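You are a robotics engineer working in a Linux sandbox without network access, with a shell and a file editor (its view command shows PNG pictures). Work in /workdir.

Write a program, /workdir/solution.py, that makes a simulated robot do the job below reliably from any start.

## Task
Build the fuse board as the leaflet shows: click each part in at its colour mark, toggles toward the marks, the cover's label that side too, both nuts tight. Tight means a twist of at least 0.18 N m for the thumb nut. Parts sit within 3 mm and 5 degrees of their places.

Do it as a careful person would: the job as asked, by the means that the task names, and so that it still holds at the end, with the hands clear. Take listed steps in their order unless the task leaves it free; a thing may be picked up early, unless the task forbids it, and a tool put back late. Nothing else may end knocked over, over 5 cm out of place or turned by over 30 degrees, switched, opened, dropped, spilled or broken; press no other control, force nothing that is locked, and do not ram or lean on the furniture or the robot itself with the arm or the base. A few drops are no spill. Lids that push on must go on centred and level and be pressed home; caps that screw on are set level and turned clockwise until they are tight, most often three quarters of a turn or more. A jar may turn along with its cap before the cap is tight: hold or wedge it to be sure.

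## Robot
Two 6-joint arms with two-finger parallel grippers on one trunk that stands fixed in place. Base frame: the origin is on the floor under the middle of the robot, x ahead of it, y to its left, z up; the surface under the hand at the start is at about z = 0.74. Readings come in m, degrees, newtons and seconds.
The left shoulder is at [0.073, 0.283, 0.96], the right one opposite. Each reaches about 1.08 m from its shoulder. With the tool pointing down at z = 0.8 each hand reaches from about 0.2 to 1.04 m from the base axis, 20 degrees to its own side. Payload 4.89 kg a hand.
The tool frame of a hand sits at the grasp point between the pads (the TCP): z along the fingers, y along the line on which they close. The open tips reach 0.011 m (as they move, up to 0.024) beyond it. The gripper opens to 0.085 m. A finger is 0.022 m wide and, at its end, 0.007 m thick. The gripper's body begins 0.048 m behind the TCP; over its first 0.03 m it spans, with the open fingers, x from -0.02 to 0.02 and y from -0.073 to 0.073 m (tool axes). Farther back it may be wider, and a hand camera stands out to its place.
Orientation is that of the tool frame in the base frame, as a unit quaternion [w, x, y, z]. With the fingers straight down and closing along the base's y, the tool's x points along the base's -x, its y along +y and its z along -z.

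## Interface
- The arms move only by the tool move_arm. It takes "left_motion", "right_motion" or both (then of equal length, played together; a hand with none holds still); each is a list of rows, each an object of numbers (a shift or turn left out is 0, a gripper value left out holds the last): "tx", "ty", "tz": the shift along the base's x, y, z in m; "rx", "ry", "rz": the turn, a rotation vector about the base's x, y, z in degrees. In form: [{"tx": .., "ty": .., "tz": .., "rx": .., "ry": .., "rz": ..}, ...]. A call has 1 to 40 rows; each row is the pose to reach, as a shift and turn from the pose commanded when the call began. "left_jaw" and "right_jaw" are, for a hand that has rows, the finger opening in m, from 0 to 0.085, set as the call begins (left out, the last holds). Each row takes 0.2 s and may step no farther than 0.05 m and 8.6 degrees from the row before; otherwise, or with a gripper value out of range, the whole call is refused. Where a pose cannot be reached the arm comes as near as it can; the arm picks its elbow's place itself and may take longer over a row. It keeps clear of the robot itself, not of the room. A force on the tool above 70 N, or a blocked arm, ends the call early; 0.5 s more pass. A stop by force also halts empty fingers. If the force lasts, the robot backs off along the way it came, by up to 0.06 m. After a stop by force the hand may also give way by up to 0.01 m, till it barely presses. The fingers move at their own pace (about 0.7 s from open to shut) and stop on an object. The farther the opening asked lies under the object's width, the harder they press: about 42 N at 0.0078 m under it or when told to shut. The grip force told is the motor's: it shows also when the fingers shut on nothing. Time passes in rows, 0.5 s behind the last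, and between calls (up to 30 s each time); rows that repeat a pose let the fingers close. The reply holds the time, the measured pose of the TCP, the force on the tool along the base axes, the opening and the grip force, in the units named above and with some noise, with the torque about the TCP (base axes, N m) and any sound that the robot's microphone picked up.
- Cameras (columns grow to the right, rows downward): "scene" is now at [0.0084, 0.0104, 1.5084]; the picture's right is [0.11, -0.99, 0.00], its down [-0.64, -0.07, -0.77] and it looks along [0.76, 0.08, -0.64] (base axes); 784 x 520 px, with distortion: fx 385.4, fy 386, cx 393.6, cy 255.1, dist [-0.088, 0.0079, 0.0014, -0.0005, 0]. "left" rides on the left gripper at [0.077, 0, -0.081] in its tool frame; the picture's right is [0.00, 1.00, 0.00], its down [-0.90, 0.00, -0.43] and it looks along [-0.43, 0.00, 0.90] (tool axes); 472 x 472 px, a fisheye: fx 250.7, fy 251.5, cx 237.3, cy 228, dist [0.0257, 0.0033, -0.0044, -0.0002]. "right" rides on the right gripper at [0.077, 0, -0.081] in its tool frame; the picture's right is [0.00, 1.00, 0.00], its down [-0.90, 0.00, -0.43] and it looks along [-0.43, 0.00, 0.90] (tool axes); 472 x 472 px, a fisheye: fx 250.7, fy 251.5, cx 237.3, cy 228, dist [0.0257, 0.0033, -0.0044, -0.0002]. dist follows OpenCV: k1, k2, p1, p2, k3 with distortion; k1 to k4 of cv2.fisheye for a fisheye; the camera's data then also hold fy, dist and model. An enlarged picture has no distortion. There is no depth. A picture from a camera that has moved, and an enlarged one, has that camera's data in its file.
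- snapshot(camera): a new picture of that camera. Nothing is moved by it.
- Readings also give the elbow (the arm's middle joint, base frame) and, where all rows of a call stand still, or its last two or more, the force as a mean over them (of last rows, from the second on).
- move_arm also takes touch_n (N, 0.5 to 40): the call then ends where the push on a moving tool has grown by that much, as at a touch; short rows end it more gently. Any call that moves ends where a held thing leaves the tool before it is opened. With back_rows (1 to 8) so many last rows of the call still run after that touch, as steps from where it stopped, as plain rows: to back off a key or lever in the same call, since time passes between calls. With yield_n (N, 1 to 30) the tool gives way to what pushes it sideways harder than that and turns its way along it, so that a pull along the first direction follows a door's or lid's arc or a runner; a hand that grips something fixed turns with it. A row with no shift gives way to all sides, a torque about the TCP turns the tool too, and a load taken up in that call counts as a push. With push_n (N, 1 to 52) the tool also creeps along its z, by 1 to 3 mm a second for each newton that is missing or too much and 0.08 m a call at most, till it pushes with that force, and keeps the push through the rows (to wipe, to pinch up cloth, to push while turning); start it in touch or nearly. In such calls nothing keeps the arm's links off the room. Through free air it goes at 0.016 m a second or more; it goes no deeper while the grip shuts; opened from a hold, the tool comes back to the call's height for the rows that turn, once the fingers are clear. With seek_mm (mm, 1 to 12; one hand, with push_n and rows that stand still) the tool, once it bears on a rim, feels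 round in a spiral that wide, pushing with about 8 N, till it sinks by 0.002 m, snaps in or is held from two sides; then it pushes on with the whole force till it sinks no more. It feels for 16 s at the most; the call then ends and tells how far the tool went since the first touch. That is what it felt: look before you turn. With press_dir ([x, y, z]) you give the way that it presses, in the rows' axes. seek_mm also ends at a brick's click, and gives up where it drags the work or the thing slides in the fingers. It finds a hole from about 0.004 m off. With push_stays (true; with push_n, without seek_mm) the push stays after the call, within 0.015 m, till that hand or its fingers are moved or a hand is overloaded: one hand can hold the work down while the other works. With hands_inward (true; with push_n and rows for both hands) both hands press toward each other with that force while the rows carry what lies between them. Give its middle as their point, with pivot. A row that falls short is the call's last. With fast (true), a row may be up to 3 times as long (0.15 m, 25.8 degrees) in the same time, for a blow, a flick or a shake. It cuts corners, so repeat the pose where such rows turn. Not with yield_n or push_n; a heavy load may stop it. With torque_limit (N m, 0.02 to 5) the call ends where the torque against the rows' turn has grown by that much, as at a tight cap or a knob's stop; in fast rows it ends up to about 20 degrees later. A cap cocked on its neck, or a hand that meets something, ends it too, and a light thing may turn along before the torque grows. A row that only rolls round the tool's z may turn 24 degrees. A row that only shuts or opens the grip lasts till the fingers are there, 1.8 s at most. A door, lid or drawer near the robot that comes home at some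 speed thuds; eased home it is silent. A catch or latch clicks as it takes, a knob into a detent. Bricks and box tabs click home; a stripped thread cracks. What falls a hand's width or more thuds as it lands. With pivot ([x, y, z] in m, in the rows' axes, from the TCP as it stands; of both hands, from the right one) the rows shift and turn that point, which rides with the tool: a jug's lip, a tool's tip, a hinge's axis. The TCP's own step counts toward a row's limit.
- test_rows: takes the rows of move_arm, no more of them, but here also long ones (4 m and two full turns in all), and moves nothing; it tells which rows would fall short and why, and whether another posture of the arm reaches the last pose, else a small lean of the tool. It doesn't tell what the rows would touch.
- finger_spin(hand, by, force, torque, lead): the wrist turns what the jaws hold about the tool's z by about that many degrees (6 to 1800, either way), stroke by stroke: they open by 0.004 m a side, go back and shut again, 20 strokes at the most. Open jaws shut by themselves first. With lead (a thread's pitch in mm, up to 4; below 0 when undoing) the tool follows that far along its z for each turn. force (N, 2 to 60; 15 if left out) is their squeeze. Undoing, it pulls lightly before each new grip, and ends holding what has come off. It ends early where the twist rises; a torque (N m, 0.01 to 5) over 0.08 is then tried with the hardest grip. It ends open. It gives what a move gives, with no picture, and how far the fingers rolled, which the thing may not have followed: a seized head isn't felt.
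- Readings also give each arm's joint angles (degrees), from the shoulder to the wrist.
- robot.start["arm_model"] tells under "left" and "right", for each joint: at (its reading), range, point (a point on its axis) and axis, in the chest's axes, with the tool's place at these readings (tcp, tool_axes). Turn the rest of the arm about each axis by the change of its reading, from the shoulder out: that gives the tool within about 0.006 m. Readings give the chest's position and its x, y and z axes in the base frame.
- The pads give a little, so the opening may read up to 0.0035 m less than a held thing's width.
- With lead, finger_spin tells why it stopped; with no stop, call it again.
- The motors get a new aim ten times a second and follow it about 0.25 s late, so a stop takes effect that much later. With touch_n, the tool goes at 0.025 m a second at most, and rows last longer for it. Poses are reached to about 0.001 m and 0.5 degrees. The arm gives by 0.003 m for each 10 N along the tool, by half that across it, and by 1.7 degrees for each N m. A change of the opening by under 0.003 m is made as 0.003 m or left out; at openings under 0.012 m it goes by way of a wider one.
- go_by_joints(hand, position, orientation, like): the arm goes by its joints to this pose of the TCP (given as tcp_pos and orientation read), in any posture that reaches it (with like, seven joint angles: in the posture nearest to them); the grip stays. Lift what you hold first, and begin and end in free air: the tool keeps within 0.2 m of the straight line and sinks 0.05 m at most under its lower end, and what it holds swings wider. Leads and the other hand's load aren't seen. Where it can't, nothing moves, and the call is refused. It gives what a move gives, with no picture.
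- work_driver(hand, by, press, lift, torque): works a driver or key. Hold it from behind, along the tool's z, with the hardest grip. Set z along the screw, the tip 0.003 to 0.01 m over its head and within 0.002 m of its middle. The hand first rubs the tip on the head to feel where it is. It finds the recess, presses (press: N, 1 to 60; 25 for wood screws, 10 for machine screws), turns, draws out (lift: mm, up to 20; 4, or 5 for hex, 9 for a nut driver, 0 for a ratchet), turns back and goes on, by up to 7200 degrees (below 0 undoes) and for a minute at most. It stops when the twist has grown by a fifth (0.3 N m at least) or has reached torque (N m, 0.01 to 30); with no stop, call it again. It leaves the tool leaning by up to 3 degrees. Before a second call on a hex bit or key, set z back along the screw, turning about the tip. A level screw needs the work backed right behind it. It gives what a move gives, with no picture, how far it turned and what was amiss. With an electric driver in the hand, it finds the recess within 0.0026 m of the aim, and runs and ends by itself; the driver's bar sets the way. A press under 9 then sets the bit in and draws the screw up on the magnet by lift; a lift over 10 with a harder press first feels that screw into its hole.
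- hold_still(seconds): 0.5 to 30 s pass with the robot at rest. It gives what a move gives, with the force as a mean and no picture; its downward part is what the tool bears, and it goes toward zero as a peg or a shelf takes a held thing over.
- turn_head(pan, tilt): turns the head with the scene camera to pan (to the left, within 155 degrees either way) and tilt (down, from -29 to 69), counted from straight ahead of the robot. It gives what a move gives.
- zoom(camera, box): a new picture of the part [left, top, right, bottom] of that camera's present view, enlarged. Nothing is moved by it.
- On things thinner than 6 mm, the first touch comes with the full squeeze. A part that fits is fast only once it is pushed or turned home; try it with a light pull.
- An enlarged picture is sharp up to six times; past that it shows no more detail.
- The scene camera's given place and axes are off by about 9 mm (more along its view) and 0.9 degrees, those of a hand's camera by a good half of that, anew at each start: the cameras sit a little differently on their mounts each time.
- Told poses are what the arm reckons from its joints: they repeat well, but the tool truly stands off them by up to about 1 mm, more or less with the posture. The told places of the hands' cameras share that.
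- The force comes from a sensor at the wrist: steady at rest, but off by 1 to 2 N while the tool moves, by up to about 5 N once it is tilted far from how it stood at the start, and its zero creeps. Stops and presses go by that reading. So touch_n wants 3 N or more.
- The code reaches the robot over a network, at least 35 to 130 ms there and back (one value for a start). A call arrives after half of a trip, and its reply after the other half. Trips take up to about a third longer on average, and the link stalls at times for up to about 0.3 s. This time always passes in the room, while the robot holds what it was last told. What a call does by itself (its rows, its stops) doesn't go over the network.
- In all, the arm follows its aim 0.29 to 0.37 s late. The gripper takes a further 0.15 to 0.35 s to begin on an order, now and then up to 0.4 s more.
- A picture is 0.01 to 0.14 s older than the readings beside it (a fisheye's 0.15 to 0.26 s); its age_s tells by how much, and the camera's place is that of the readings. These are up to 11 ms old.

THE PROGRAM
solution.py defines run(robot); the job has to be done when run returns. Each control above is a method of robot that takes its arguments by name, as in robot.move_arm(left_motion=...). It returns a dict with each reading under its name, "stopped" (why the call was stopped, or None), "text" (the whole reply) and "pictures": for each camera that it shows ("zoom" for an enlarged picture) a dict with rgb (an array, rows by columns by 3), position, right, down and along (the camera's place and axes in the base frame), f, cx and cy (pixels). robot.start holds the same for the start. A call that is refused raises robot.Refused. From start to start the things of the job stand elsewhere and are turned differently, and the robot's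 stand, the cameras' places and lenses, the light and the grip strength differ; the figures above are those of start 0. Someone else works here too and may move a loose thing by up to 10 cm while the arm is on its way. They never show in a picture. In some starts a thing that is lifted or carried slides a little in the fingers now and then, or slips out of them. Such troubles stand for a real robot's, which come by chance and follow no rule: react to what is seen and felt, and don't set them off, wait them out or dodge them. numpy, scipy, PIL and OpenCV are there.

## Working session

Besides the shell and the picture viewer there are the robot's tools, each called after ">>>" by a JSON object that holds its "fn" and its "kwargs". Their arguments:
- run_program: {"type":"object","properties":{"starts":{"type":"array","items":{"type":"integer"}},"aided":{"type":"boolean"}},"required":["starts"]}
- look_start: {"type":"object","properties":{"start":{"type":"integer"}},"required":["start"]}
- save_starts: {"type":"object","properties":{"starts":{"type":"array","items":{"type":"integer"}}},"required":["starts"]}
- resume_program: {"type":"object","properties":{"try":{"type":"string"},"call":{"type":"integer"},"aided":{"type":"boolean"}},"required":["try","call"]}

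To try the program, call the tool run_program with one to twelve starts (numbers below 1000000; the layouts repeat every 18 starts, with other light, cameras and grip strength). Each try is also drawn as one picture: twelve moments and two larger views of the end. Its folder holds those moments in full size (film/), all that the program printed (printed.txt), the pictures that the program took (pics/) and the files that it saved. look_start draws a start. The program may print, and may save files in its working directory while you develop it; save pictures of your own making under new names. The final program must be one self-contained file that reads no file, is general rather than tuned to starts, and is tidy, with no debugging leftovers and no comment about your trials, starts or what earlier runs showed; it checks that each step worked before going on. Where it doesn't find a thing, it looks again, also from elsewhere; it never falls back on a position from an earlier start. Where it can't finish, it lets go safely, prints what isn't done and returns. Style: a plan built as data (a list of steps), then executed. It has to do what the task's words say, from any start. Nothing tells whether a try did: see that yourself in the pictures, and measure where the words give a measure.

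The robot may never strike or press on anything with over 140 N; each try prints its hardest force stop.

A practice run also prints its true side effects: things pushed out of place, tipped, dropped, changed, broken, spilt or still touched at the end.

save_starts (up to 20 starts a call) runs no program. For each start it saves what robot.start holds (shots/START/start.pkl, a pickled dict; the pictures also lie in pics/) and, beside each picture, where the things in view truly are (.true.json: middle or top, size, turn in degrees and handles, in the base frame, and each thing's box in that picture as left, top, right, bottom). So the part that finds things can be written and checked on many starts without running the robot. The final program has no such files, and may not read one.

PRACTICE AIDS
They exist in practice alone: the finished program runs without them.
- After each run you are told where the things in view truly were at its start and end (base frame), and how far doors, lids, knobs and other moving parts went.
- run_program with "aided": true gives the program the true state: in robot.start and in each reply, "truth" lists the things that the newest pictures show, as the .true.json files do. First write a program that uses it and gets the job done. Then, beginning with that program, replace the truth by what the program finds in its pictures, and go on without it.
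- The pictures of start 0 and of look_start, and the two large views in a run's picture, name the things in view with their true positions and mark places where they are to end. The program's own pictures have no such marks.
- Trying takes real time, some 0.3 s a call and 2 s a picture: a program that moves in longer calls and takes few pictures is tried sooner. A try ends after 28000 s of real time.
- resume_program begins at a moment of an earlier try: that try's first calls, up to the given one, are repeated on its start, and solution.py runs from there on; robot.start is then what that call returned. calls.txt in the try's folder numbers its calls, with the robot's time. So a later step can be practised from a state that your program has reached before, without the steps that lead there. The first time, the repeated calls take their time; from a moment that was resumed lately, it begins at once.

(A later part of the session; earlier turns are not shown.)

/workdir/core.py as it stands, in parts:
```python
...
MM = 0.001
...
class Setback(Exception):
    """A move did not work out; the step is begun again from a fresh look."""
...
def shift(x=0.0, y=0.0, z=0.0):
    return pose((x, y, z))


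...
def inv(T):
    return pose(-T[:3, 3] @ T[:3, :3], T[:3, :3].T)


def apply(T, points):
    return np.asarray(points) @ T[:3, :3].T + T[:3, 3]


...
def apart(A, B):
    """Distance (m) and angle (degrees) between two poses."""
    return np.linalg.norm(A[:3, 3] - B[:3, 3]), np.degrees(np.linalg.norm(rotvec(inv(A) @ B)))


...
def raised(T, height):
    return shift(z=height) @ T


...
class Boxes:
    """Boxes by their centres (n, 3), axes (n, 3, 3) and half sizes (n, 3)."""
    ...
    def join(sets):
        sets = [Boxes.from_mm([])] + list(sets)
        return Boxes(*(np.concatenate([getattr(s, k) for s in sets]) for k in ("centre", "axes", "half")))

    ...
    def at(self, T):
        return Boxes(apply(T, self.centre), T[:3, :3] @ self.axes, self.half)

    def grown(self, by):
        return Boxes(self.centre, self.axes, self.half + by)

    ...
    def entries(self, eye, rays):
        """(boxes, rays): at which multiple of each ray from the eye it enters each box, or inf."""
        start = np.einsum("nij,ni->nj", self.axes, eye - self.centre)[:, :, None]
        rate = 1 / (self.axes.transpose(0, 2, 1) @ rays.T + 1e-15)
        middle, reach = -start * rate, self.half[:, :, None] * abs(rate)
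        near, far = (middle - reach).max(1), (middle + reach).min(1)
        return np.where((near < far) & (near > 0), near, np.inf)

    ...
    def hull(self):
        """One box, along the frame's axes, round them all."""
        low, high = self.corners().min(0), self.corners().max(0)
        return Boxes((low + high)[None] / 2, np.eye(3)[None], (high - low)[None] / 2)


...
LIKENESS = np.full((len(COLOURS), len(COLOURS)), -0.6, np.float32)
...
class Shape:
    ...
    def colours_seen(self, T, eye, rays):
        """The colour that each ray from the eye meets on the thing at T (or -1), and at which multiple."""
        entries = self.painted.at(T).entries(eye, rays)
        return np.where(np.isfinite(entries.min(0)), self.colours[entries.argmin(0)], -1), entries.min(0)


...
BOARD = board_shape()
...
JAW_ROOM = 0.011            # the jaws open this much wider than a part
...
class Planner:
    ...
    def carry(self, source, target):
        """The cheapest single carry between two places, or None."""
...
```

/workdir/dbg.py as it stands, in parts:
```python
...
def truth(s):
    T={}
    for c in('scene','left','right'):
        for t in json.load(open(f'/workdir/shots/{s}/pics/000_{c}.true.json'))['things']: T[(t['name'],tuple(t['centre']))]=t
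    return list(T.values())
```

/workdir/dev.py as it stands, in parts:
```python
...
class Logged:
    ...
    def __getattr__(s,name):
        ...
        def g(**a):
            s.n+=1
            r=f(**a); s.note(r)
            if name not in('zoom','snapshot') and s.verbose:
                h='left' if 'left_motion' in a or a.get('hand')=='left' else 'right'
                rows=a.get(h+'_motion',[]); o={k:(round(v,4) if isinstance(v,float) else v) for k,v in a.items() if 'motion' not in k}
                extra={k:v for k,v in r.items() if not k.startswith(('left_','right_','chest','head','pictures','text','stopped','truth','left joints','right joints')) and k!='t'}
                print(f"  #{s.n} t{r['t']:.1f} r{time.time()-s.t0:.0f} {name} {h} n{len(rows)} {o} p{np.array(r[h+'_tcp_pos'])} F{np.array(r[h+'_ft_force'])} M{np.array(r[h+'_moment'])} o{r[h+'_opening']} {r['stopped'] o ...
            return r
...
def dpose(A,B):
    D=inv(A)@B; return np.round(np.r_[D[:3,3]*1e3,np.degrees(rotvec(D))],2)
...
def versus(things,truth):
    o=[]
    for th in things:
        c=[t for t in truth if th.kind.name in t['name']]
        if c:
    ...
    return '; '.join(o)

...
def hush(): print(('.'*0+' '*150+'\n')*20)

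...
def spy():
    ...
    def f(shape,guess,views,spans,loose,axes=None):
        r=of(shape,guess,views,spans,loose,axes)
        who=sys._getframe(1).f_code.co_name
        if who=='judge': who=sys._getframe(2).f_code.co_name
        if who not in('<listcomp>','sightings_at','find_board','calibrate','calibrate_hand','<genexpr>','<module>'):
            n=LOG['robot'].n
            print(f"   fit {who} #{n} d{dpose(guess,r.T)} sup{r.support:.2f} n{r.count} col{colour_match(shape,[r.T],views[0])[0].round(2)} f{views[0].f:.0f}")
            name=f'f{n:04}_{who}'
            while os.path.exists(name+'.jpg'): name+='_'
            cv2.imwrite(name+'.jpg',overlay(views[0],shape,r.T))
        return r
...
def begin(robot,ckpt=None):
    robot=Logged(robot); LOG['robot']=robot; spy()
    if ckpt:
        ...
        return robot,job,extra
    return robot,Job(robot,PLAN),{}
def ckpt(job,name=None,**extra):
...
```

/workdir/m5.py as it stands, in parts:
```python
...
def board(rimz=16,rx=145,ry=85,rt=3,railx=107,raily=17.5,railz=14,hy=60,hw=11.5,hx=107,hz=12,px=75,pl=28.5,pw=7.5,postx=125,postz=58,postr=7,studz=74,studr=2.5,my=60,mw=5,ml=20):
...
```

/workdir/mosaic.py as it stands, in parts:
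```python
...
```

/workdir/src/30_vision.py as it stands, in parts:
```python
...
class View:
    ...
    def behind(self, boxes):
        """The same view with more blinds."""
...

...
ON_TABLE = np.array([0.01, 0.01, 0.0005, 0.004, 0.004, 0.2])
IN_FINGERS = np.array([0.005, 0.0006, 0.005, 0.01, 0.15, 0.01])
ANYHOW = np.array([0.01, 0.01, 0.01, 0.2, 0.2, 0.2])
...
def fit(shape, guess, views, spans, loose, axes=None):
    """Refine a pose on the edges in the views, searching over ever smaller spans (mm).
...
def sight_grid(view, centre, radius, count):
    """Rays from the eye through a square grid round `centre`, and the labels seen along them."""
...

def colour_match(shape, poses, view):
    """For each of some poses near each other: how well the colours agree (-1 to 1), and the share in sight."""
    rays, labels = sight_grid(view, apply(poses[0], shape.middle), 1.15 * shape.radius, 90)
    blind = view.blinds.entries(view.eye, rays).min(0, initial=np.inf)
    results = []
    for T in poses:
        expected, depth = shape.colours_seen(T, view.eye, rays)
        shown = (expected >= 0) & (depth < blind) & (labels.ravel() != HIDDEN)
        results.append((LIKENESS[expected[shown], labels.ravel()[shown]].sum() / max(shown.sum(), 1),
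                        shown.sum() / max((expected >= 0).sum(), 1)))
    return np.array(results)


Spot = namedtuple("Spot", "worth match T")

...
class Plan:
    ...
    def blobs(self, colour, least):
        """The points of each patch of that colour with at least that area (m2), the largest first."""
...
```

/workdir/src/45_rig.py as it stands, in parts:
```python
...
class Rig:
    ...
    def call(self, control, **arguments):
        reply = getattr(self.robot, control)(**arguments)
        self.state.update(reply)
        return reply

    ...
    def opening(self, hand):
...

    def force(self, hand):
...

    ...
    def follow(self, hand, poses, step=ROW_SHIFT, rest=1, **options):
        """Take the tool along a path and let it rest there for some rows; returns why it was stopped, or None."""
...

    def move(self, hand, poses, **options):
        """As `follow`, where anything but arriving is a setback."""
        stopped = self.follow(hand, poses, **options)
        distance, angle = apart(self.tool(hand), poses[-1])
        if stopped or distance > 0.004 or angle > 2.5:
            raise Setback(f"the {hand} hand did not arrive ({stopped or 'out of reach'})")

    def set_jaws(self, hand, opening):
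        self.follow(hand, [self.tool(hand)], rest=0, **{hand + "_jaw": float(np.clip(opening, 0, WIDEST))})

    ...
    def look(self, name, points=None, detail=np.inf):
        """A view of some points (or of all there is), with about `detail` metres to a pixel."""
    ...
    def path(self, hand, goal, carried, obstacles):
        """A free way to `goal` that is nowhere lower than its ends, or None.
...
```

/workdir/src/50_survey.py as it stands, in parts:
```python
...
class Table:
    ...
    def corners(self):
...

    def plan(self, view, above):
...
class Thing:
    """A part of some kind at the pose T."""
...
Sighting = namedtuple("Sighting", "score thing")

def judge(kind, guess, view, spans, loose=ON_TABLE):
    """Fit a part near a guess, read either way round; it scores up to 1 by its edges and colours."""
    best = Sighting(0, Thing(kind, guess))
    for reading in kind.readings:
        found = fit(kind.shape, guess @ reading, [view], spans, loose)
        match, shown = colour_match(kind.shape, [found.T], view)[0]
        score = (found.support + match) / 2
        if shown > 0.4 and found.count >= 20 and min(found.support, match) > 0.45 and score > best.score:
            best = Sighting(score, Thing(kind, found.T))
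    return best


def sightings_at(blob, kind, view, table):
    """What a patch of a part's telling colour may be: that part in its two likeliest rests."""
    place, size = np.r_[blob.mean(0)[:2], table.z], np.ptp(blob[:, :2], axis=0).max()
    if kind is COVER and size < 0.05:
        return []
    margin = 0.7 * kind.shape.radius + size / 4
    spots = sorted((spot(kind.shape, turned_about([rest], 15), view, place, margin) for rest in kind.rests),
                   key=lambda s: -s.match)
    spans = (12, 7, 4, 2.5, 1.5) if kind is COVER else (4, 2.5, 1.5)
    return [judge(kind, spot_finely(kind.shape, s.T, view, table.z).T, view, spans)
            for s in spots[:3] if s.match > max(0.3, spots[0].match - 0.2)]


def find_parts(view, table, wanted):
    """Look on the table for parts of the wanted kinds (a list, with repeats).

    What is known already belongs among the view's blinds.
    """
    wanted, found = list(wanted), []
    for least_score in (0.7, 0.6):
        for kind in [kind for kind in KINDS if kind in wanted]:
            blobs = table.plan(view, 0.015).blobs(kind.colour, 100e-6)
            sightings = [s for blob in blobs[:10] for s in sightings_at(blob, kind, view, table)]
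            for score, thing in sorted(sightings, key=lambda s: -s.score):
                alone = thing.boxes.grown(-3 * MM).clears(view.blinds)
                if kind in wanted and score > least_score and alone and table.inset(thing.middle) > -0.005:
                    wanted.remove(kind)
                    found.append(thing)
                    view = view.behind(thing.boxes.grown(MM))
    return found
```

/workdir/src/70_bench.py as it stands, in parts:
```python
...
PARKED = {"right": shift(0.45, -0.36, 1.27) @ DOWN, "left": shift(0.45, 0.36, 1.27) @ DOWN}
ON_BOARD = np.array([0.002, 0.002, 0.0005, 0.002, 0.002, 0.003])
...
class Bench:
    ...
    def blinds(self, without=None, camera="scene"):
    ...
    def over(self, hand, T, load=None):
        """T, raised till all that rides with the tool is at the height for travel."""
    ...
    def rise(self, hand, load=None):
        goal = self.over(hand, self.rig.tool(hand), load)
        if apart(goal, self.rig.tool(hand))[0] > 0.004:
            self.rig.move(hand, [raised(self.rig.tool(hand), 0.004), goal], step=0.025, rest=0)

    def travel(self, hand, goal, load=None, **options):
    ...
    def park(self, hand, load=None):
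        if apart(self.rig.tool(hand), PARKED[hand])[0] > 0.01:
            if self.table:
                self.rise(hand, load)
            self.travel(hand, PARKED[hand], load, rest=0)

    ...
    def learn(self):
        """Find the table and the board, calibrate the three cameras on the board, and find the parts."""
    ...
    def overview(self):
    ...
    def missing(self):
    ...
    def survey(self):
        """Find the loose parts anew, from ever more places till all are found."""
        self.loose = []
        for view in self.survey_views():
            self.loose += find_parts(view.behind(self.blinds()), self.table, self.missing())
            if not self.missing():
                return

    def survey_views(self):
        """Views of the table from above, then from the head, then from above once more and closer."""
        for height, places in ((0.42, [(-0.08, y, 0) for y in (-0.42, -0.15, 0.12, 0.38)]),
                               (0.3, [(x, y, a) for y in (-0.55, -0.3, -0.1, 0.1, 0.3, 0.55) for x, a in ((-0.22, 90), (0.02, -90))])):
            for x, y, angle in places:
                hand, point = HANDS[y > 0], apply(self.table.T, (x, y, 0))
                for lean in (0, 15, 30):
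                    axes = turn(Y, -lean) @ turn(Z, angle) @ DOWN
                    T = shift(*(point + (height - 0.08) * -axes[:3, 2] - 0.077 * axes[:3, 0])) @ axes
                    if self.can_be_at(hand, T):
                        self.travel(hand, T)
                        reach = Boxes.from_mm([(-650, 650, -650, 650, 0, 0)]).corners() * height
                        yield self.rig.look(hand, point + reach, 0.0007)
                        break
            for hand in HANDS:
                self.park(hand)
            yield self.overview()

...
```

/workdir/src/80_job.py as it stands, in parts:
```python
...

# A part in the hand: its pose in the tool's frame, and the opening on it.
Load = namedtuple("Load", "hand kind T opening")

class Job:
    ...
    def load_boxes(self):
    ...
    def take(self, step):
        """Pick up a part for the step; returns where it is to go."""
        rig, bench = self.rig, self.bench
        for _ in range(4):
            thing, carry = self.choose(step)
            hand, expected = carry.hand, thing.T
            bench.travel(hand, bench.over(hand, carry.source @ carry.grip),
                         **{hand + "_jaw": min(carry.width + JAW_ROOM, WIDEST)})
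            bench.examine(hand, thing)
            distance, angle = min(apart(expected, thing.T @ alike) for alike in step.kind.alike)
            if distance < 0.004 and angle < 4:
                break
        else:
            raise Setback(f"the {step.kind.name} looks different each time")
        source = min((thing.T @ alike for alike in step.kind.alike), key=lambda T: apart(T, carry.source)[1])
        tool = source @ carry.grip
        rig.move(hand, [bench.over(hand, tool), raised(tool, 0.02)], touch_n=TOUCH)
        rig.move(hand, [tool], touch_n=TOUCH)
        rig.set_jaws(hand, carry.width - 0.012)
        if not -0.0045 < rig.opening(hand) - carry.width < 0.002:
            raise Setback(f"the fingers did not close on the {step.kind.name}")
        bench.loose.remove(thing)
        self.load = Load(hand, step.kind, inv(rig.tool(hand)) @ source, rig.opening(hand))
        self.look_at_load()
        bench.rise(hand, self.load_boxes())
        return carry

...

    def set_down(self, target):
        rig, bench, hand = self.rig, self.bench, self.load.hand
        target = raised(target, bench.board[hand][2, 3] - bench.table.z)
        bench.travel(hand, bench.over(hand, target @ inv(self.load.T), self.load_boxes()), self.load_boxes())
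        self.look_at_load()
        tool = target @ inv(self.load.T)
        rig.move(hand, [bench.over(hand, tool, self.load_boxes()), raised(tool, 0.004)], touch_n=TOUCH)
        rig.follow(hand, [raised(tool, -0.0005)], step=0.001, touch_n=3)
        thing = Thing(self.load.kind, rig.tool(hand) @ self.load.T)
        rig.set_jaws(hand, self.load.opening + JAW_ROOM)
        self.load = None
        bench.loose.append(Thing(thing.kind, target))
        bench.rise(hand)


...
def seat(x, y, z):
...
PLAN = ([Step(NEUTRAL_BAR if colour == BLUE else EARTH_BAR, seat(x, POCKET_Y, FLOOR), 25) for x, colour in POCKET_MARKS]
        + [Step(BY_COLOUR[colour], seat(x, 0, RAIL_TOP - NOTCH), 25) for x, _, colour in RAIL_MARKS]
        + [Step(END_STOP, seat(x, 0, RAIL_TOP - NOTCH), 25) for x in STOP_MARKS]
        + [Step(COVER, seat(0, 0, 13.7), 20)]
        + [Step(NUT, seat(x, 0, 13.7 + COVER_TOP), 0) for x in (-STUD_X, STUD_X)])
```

```bash
cd /workdir && sed -n '1,/^t: /p' runs/009_start0/printed.txt | cut -c1-210 | grep -v '^ *$' | head -90; ls runs/009_start0/*.jpg
```

```text
main sw [-1  0  0][1 0 0]; trip sw [ 1 -1  0][1 0 0]; yellow  [ 0 -2  0][1 0 0]; yellow  [0 0 0][1 0 0]; green b [ 0  0 -1][1 0 0]; black b [ 1 -2  0][1 0 0]; black b [ 67 202   0][-1  0  0]; neutral [-1 -1  0]
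CKPT 163 learnt
PLAN neutral bar 1.4s right cost4.3 w56 lean 45->45 tcp[  0.  -17.1  25. ] from [ 0.739 -0.168] to [0.577 0.253] up[0 0 1]
  #164 t171.1 r177 move_arm right n21 {'right_jaw': np.float64(0.067)} p[ 0.7205 -0.1506  0.8503] F[0.7 0.9 1.6] M[ 0.02  0.27 -0.11] o0.0671  
   fit examine #165 d[-0.13 -0.01  0.26  0.03  0.14  0.  ] sup0.87 n122 col[0.96 1.  ] f769
  #166 t174.8 r179 move_arm right n3 {'touch_n': 5} p[ 0.7227 -0.1491  0.784 ] F[0.2 0.8 2.1] M[ 0.07  0.25 -0.08] o0.0671  
  #167 t176.5 r180 move_arm right n2 {'touch_n': 5} p[ 0.722  -0.1482  0.7632] F[1.1 0.9 2.2] M[ 0.06  0.36 -0.14] o0.0671  
  #168 t177.9 r181 move_arm right n1 {'right_jaw': 0.044} p[ 0.722  -0.1481  0.7635] F[1.  1.3 2.8] M[ 0.02  0.32 -0.11] o0.0561  
   fit look_at_load #169 d[ 0.03 -2.13 -0.61 -7.18 -0.08 -0.06] sup0.85 n91 col[0.95 0.99] f651
  #170 t179.4 r183 move_arm right n4 {} p[ 0.7216 -0.1486  0.8592] F[0.8 0.6 1.2] M[ 0.04  0.29 -0.14] o0.0561  
  #171 t184.7 r187 move_arm right n23 {} p[0.5597 0.253  0.865 ] F[ 0.8  0.7 -0.2] M[-0.09  0.13 -0.09] o0.0561  
   fit look_at_load #172 d[ 0.7   1.18  0.47  3.42 -0.1  -0.01] sup0.90 n115 col[0.61 1.  ] f659
  #173 t189.5 r192 move_arm right n4 {'touch_n': 5} p[0.5594 0.2534 0.7697] F[0.3 0.8 0.1] M[-0.1   0.14 -0.07] o0.0561  
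  #174 t191.3 r193 move_arm right n6 {'touch_n': 3} p[0.5594 0.2532 0.7659] F[ 0.7  0.5 -0.1] M[-0.07  0.16 -0.05] o0.0561  
  #175 t192.6 r194 move_arm right n1 {'right_jaw': 0.0671} p[0.5593 0.2532 0.7658] F[0.7 0.5 0.5] M[-0.07  0.16 -0.05] o0.0675  
  #176 t194.0 r194 move_arm right n4 {} p[0.5592 0.253  0.8584] F[ 0.8  1.  -0.4] M[-0.11  0.07 -0.13] o0.0675  
PLAN neutral bar 0.0s left cost0.9 w56 lean 0->0 tcp[ 0.   0.  27.8] from [0.577 0.253] to [0.832 0.126] up[0 0 1] F
  #177 t197.9 r196 move_arm right n16 {} p[ 0.4501 -0.3602  1.2701] F[ 0.1 -0.3  0.2] M[ 0.02  0.03 -0.01] o0.0675  
  #178 t201.0 r198 move_arm left n12 {'left_jaw': np.float64(0.067)} p[0.577  0.2533 0.845 ] F[0.3 0.6 1.2] M[-0.09  0.05  0.01] o0.0671  
   fit examine #179 d[-0.39  0.47 -0.82  0.12  0.02  0.28] sup0.91 n169 col[0.8 1. ] f673
  #180 t204.3 r200 move_arm left n3 {'touch_n': 5} p[0.5757 0.2531 0.7886] F[0.  0.8 0.4] M[-0.12 -0.01 -0.01] o0.0671  
  #181 t206.0 r201 move_arm left n2 {'touch_n': 5} p[0.5756 0.253  0.7675] F[0.  0.6 0.7] M[-0.1   0.   -0.02] o0.0671  
  #182 t207.2 r202 move_arm left n1 {'left_jaw': 0.044} p[0.5757 0.253  0.7677] F[0.3 0.8 1.3] M[-0.14  0.05 -0.02] o0.0561  
   fit look_at_load #183 d[ 0.42 -0.67 -1.35  0.66 -0.09  0.14] sup0.92 n153 col[0.87 0.99] f591
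  #184 t208.8 r204 move_arm left n4 {} p[0.5754 0.2532 0.8645] F[ 0.6  0.3 -0.1] M[-0.06  0.08 -0.02] o0.0561  
  #185 t211.1 r206 move_arm left n8 {} p[0.8311 0.1259 0.8629] F[ 0.3  0.9 -0.3] M[-0.15  0.04 -0.02] o0.0561  
   fit look_at_load #186 d[ 0.02 -0.55 -0.28  0.5  -0.11  0.1 ] sup0.90 n153 col[0.86 0.99] f599
  #187 t215.3 r209 move_arm left n3 {'touch_n': 5} p[0.8306 0.1258 0.7818] F[0.1 0.3 0.1] M[-0.06  0.01  0.  ] o0.0561  
   fit look_at_load #188 d[ 0.01  0.75  0.58  0.53 -0.09  0.01] sup0.91 n153 col[0.84 0.99] f603
   fit probe #190 d[ 0.14  0.13  0.7  -0.06 -0.05  0.  ] sup1.00 n302 col[0.9  0.73] f261
  #191 t216.6 r212 move_arm left n2 {} p[0.8307 0.1268 0.7818] F[0.1 0.7 0.1] M[-0.09  0.03 -0.01] o0.0561  
CKPT 191 above neutral bar
  #192 t217.8 r213 move_arm left n3 {} p[0.8306 0.1269 0.7806] F[0.2 0.5 0.3] M[-0.08  0.03  0.  ] o0.0561  
     h 7.0 part [ 1.03  0.16  8.31 -0.06 -0.05 -0.22] 
  #193 t219.1 r214 move_arm left n3 {} p[0.8304 0.1267 0.7786] F[0.1 1.  0.4] M[-0.17  0.02 -0.02] o0.0561  
     h 5.5 part [ 0.83  0.36  6.31 -0.06 -0.05 -0.22] 
  #194 t220.3 r215 move_arm left n3 {} p[0.8304 0.1267 0.7772] F[-0.2  0.6  0.4] M[-0.1  -0.04 -0.02] o0.0561  
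     h 4.0 part [ 0.84  0.36  4.91 -0.06 -0.05 -0.22] 
  #195 t221.6 r216 move_arm left n3 {} p[0.8307 0.1267 0.7755] F[1.  0.4 0.5] M[-0.09 -0.02  0.02] o0.0561  
     h 2.5 part [ 0.84  0.06  3.21 -0.06 -0.05 -0.1 ] 
  #196 t222.9 r217 move_arm left n3 {} p[0.8309 0.1265 0.7746] F[0.5 0.1 0.1] M[-0.12 -0.02 -0.01] o0.0561  
     h 1.0 part [ 0.64 -0.14  2.31 -0.06 -0.05 -0.22] 
  #197 t224.1 r218 move_arm left n3 {} p[0.8309 0.1264 0.7733] F[0.3 0.4 2.9] M[-0.12  0.05 -0.01] o0.0561  
     h -0.5 part [ 0.54 -0.08  1.01  0.06 -0.05 -0.22] 
  #198 t225.4 r219 move_arm left n3 {} p[0.8309 0.1264 0.7729] F[0.1 0.4 4.6] M[-0.06  0.06 -0.02] o0.0561  
     h -2.0 part [ 0.6  -0.08  0.61  0.06 -0.17 -0.21] 
  #199 t226.6 r220 move_arm left n3 {} p[0.8311 0.1264 0.7728] F[0.1 0.7 6.8] M[-0.08  0.08 -0.02] o0.0561  
     h -3.5 part [ 0.6  -0.28  0.51  0.06 -0.17 -0.21] 
  #200 t227.9 r221 move_arm left n3 {} p[0.8308 0.1263 0.7725] F[1.  0.8 8.1] M[-0.09  0.06 -0.01] o0.0561  
     h -5.0 part [ 0.5  -0.09  0.21 -0.17 -0.17 -0.21] 
  #201 t229.1 r222 move_arm left n3 {} p[0.8313 0.1261 0.772 ] F[-0.8  0.8 11.4] M[-0.1   0.05  0.  ] o0.0561  
     h -6.5 part [ 0.24 -0.59 -0.29 -0.17 -0.05 -0.22] 
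  #202 t230.4 r223 move_arm left n3 {} p[0.8313 0.1261 0.7716] F[-0.2  1.2 13.8] M[-0.11  0.17  0.01] o0.0561  {'heard': 'snap'}
     h -8.0 part [ 0.3  -0.48 -0.69  0.06 -0.17 -0.1 ] 
  #203 t231.6 r224 move_arm left n3 {} p[0.8313 0.1261 0.7716] F[ 0.7  1.  15.4] M[-0.09  0.25  0.03] o0.0561  
     h -9.5 part [ 0.36 -0.54 -0.69 -0.06 -0.28 -0.1 ] 
  #204 t232.9 r226 move_arm left n3 {} p[0.8312 0.1261 0.7716] F[-0.6  1.5 17.6] M[-0.1   0.21 -0.01] o0.0561  
     h -11.0 part [ 0.3  -0.49 -0.69 -0.17 -0.17 -0.1 ] 
t: 232.9
runs/009_start0/f0165_examine.jpg
runs/009_start0/f0169_look_at_load.jpg
runs/009_start0/f0172_look_at_load.jpg
runs/009_start0/f0179_examine.jpg
runs/009_start0/f0183_look_at_load.jpg
runs/009_start0/f0186_look_at_load.jpg
runs/009_start0/f0188_look_at_load.jpg
runs/009_start0/f0190_probe.jpg
runs/009_start0/f0205_look_at_load.jpg
```

```bash
cd /workdir && head -1 runs/009_start0/printed.txt | cut -c1-600; cd runs/009_start0; python3 ../../mosaic.py ../../v/a.png 4 420 f0165* f0169* f0172* f0179* f0183* f0188* f0190* f0205*
```

```text
main sw [-1  0  0][1 0 0]; trip sw [ 1 -1  0][1 0 0]; yellow  [ 0 -2  0][1 0 0]; yellow  [0 0 0][1 0 0]; green b [ 0  0 -1][1 0 0]; black b [ 1 -2  0][1 0 0]; black b [ 67 202   0][-1  0  0]; neutral [-1 -1  0][0 1 0]; neutral [0 0 0][0 1 0]; cover [-2  0  0][0 0 1]; earth b [-1  0  0][0 1 0]; end sto [1 1 0][1 0 0]; end sto [2 2 0][1 0 0]; thumb n [ 0 -1  0][0 0 1]; thumb n [-2 -4  0][0 0 1]
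```

View /workdir/v/a.png

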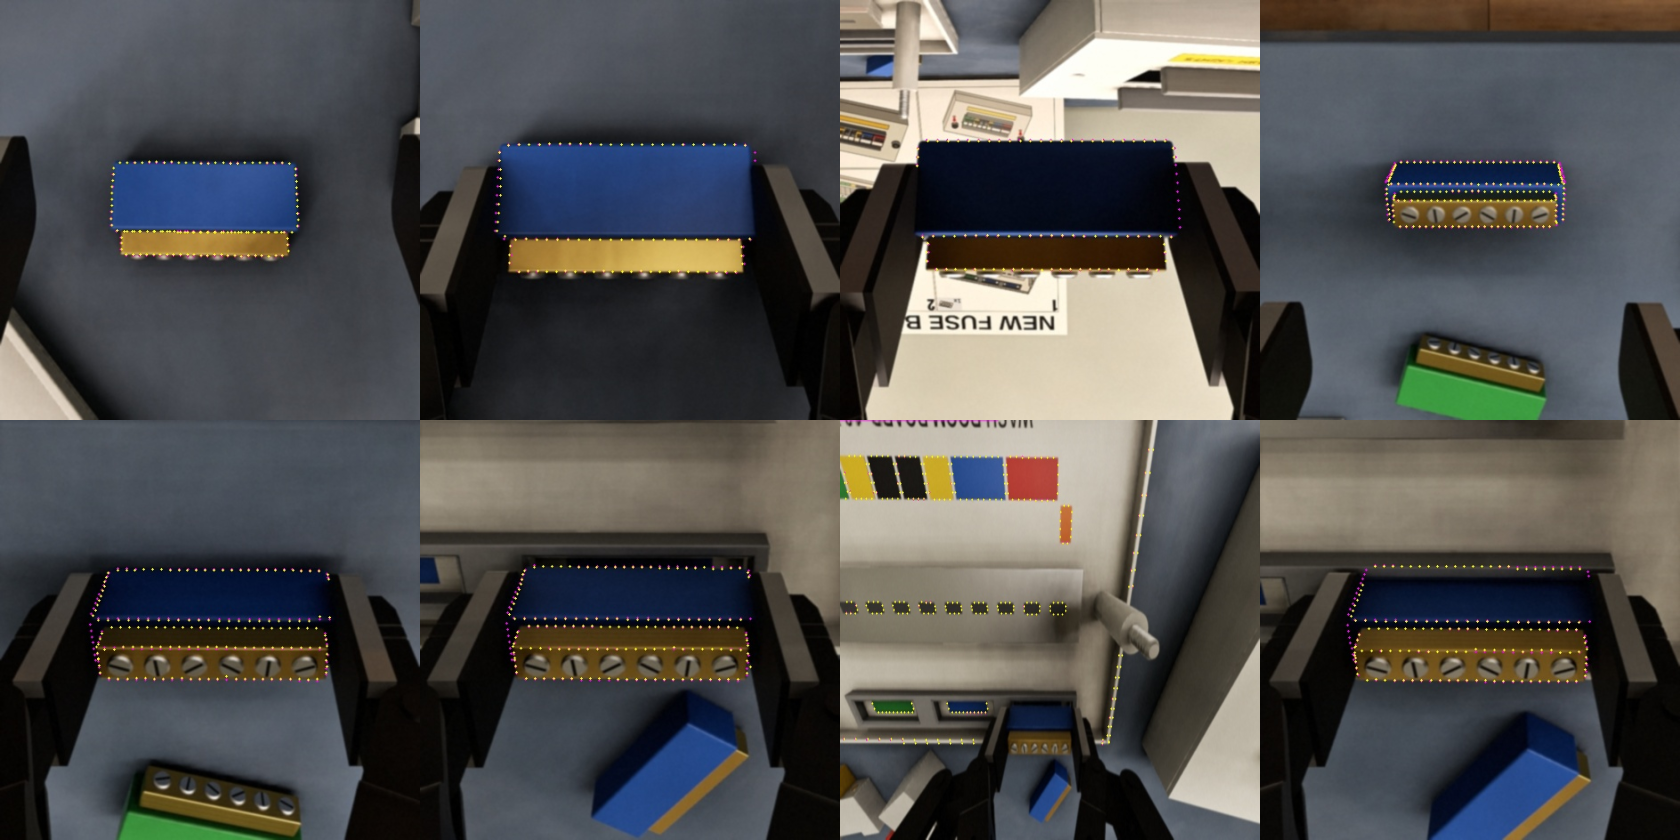

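```bash
cd /workdir && python3 - <<'EOF'
s=open('src/45_rig.py').read()
i=s.index('    def move('); j=s.index('    def set_jaws(')
s=s[:i]+'''    def move(self, hand, poses, within=0.002, **options):
        """As `follow`, where anything but arriving is a setback."""
        for way in (poses, poses[-1:], poses[-1:]):
            stopped = self.follow(hand, way, **options)
            distance, angle = apart(self.tool(hand), poses[-1])
            if stopped or distance > 0.02:
                break
            if distance < within and angle < 0.5 + within / MM / 2:
                return
        if stopped or distance > 0.004 or angle > 2.5:
            raise Setback(f"the {hand} hand did not arrive ({stopped or 'out of reach'})")

'''+s[j:]
s=s.replace("self.state.update(reply)\n","self.state.update(reply, heard=reply.get(\"heard\"))\n")
open('src/45_rig.py','w').write(s)

s=open('src/30_vision.py').read()
i=s.index('def colour_match('); j=s.index('Spot = namedtuple')
s=s[:i]+'''# How well a thing's colours agree with a picture (-1 to 1), the share of it that is in sight, and
# the pixels' labels where it should show each of its colours.
Agreement = namedtuple("Agreement", "match shown labels")


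def colour_match(shape, T, view):
    rays, labels = sight_grid(view, apply(T, shape.middle), 1.15 * shape.radius, 90)
    expected, depth = shape.colours_seen(T, view.eye, rays)
    labels, body = labels.ravel(), np.nonzero(expected >= 0)[0]
    shown = body[(depth[body] < view.blinds.entries(view.eye, rays[body]).min(0, initial=np.inf)) & (labels[body] != HIDDEN)]
    return Agreement(LIKENESS[expected[shown], labels[shown]].sum() / max(len(shown), 1), len(shown) / max(len(body), 1),
                     {colour: labels[shown][expected[shown] == colour] for colour in set(shape.colours)})


'''+s[j:]
s=s.replace("IN_FINGERS = np.array([0.005, 0.0006, 0.005, 0.01, 0.15, 0.01])","IN_FINGERS = np.array([0.002, 0.0005, 0.002, 0.004, 0.03, 0.004])")
open('src/30_vision.py','w').write(s)

s=open('src/50_survey.py').read()
i=s.index('def judge('); j=s.index('def sightings_at(')
s=s[:i]+'''def tells(kind, labels):
    """Whether the labels seen where a part should show its telling colour are of that colour, and of no other."""
    others = np.isin(labels, [colour for colour in (RED, GREEN, BLUE) if colour != kind.colour])
    return len(labels) >= 30 and (LIKENESS[kind.colour, labels] > 0.5).mean() > 0.3 and others.mean() < 0.08


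def judge(kind, guess, view, spans, loose=ON_TABLE):
    """Fit a part near a guess, read either way round; it scores up to 1 by its edges and colours."""
    best = Sighting(0, Thing(kind, guess))
    for reading in kind.readings:
        found = fit(kind.shape, guess @ reading, [view], spans, loose)
        match, shown, labels = colour_match(kind.shape, found.T, view)
        score = (found.support + match) / 2
        if shown > 0.5 and found.count >= 20 and min(found.support, match) > 0.45 and tells(kind, labels[kind.colour]):
            best = max(best, Sighting(score, Thing(kind, found.T)), key=lambda s: s.score)
    return best


'''+s[j:]
s=s.replace("def find_parts(view, table, wanted):","def find_parts(view, table, wanted, within=np.inf):")
s=s.replace('''    What is known already belongs among the view's blinds.
''','''    What is known already belongs among the view's blinds. Only what lies `within` so far of the
    point under the camera is looked at.
''')
s=s.replace('''            blobs = table.plan(view, 0.015).blobs(kind.colour, 100e-6)
''','''            blobs = [blob for blob in table.plan(view, 0.015).blobs(kind.colour, 100e-6)
                     if np.linalg.norm((blob.mean(0) - view.eye)[:2]) < within]
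''')
open('src/50_survey.py','w').write(s)

s=open('src/70_bench.py').read()
s=s.replace('''        for view in self.survey_views():
            self.loose += find_parts(view.behind(self.blinds()), self.table, self.missing())''','''        for view, within in self.survey_views():
            self.loose += find_parts(view.behind(self.blinds()), self.table, self.missing(), within)''')
s=s.replace("yield self.rig.look(hand, point + reach, 0.0007)","yield self.rig.look(hand, point + reach, 0.0007), 0.7 * height")
s=s.replace("yield self.overview()","yield self.overview(), np.inf")
s=s.replace("step=0.025, rest=0)","within=0.004, step=0.025, rest=0)")
s=s.replace("self.travel(hand, PARKED[hand], load, rest=0)","self.travel(hand, PARKED[hand], load, within=0.005, rest=0)")
open('src/70_bench.py','w').write(s)

s=open('src/80_job.py').read()
s=s.replace('''# A part in the hand: its pose in the tool's frame, and the opening on it.
Load = namedtuple("Load", "hand kind T opening")''','''# A part in the hand: its pose in the tool's frame, the pose that the camera made out then, and the opening on it.
Load = namedtuple("Load", "hand kind T seems opening")''')
i=s.index('        self.load = Load(hand'); j=s.index('    def set_down(')
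s=s[:i]+'''        offset = (inv(rig.tool(hand)) @ tool)[:3, 3] * (1, 0, 1)
        held = shift(*offset) @ inv(carry.grip)
        self.load = Load(hand, step.kind, held, held, rig.opening(hand))
        self.load = self.load._replace(seems=self.sight_load())
        bench.rise(hand, self.load_boxes())
        return carry

    def sight_load(self):
        """How the part seems to lie in the fingers."""
        hand, kind, _, seems, _ = self.load
        tool = self.rig.tool(hand)
        view = self.rig.look(hand, kind.shape.hull.grown(0.008).at(tool @ seems).corners(), 0.0004)
        found = fit(kind.shape, tool @ self.load.T, [view], (3, 1.8, 1.2, 0.8), IN_FINGERS, tool[:3, :3])
        return inv(tool) @ found.T

    def look_at_load(self):
        """Follow the part if it has slid in the fingers."""
        seems = self.sight_load()
        distance, angle = apart(seems, self.load.seems)
        if distance > 0.001 or angle > 2:
            self.load = self.load._replace(T=seems @ inv(self.load.seems) @ self.load.T, seems=seems)

'''+s[j:]
open('src/80_job.py','w').write(s)
s=open('dev.py').read()
s=s.replace("col{colour_match(shape,[r.T],views[0])[0].round(2)}","col{np.round(colour_match(shape,r.T,views[0])[:2],2)}")
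s=s.replace("(round(v,4) if","(round(float(v),4) if")
open('dev.py','w').write(s)
EOF
cat > solution.py <<'EOF'
import sys; sys.path.insert(0,'/workdir')
from dev import *
def probe(job,step,gap):
    rig,b,hand=job.rig,job.bench,job.load.hand
    tool=lambda: b.board[hand]@step.seat@job.alike@inv(job.load.T)
    b.travel(hand,b.over(hand,tool(),job.load_boxes()),job.load_boxes())
    job.look_at_load()
    rig.move(hand,[b.over(hand,tool(),job.load_boxes()),raised(tool(),gap)],touch_n=5)
    job.look_at_load()
    v=rig.look(hand,BOARD.hull.at(b.board[hand]).corners(),0.0004).behind(Boxes.join([job.load_boxes().at(rig.tool(hand)).grown(MM)]+[t.kind.shape.solid.at(b.board[hand]@t.T) for t in b.fitted]))
    f=core.fit(BOARD,b.board[hand],[v],(2,1.2,.8),ON_BOARD); b.board[hand]=f.T
    rig.move(hand,[raised(tool(),gap)])
    ckpt(job,'above '+step.kind.name)
    goal=tool()
    for h in np.arange(gap-0.002,-0.03,-0.002):
        st=rig.follow(hand,[raised(rig.tool(hand),-0.002)],rest=2)
        print('     h %.1f'%(h*1e3),'part',dpose(b.board[hand]@step.seat@job.alike,rig.tool(hand)@job.load.T))
        if st or abs(rig.force(hand)[2])>40 or rig.state['heard']: break
    for k in range(14):
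        rig.follow(hand,[raised(rig.tool(hand),0.002)],rest=2)
        if rig.force(hand)[2]<-4: break
    rig.follow(hand,[raised(rig.tool(hand),-0.002)],rest=2)
    job.look_at_load()
    rig.set_jaws(hand,job.load.opening+JAW_ROOM); job.load=None; b.rise(hand)
    b.fitted.append(Thing(step.kind,step.seat))
    rig.look(hand); print([t for t in rig.robot.last_truth if step.kind.name in t['name']])
def run(robot):
    robot,job,_=begin(robot)
    robot.verbose=False; job.bench.learn(); robot.verbose=True
    print(versus(job.bench.loose,list(robot.truth.values()))); ckpt(job,'learnt')
    for step,gap in ((PLAN[3],0.008),(PLAN[4],0.008)):
        while True:
            c=job.take(step)
            if c.final: break
            job.set_down(c.target)
        job.alike=inv(job.bench.board['scene']@step.seat)@c.target
        probe(job,step,gap)
    ckpt(job); hush()
EOF
python3 build.py
```

```text
(no output)
```

>>> {"fn": "run_program", "kwargs": {"starts": [0], "aided": true}}

```text
start 0: the program ran to its end; ended at 291 s after 236 calls; force stops 0; side effects: none; picture: runs/010_start0/film.png
truly, at the start (base frame, m): fuse board cover middle [0.817, 0.399, 0.769], turned -103.0 degrees; main switch middle [0.925, -0.013, 0.758], turned -56.0 degrees; trip switch middle [0.885, -0.409, 0.758], turned 57.0 degrees; yellow breaker middle [0.919, -0.131, 0.749], turned -169.0 degrees; black breaker middle [0.703, -0.459, 0.749], turned -164.0 degrees; black breaker middle [0.55, -0.288, 0.749], turned -144.0 degrees; yellow breaker middle [0.687, -0.257, 0.749], turned -144.0 degrees; green breaker middle [1.028, -0.231, 0.749], turned 89.0 degrees; green breaker middle [0.618, -0.084, 0.749], turned -138.0 degrees; end stop middle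 [0.586, -0.165, 0.745], turned 130.0 degrees; thumb nut middle [0.599, 0.352, 0.748], turned -37.0 degrees; end stop middle [0.586, 0.055, 0.745], turned 107.0 degrees; thumb nut middle [0.582, 0.151, 0.748], turned 35.0 degrees; neutral bar middle [0.912, 0.134, 0.747], turned 145.0 degrees; neutral bar middle [0.73, -0.157, 0.747], turned -134.0 degrees; earth bar middle [0.661, 0.25, 0.747], turned -107.0 degrees
truly, at the end (base frame, m): fuse board cover middle [0.817, 0.399, 0.769], turned -103.0 degrees; main switch middle [0.77, 0.122, 0.784], turned -90.0 degrees; trip switch middle [0.77, 0.086, 0.784], turned -90.0 degrees; yellow breaker middle [0.919, -0.131, 0.749], turned -169.0 degrees; black breaker middle [0.55, -0.288, 0.749], turned -144.0 degrees; yellow breaker middle [0.687, -0.257, 0.749], turned -144.0 degrees; green breaker middle [1.028, -0.231, 0.749], turned 89.0 degrees; green breaker middle [0.618, -0.084, 0.749], turned -138.0 degrees; end stop middle [0.586, -0.165, 0.745], turned 130.0 degrees; thumb nut middle [0.599, 0.352, 0.748], turned -37.0 degrees; end stop middle [0.586, 0.055, 0.745], turned 107.0 degrees; thumb nut middle [0.582, 0.151, 0.748], turned 35.0 degrees; neutral bar middle [0.912, 0.134, 0.747], turned 145.0 degrees; neutral bar middle [0.73, -0.157, 0.747], turned -134.0 degrees; earth bar middle [0.661, 0.25, 0.747], turned -107.0 degrees; fuse board back middle [0.77, 0.05, 0.775], turned -90.0 degrees
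```

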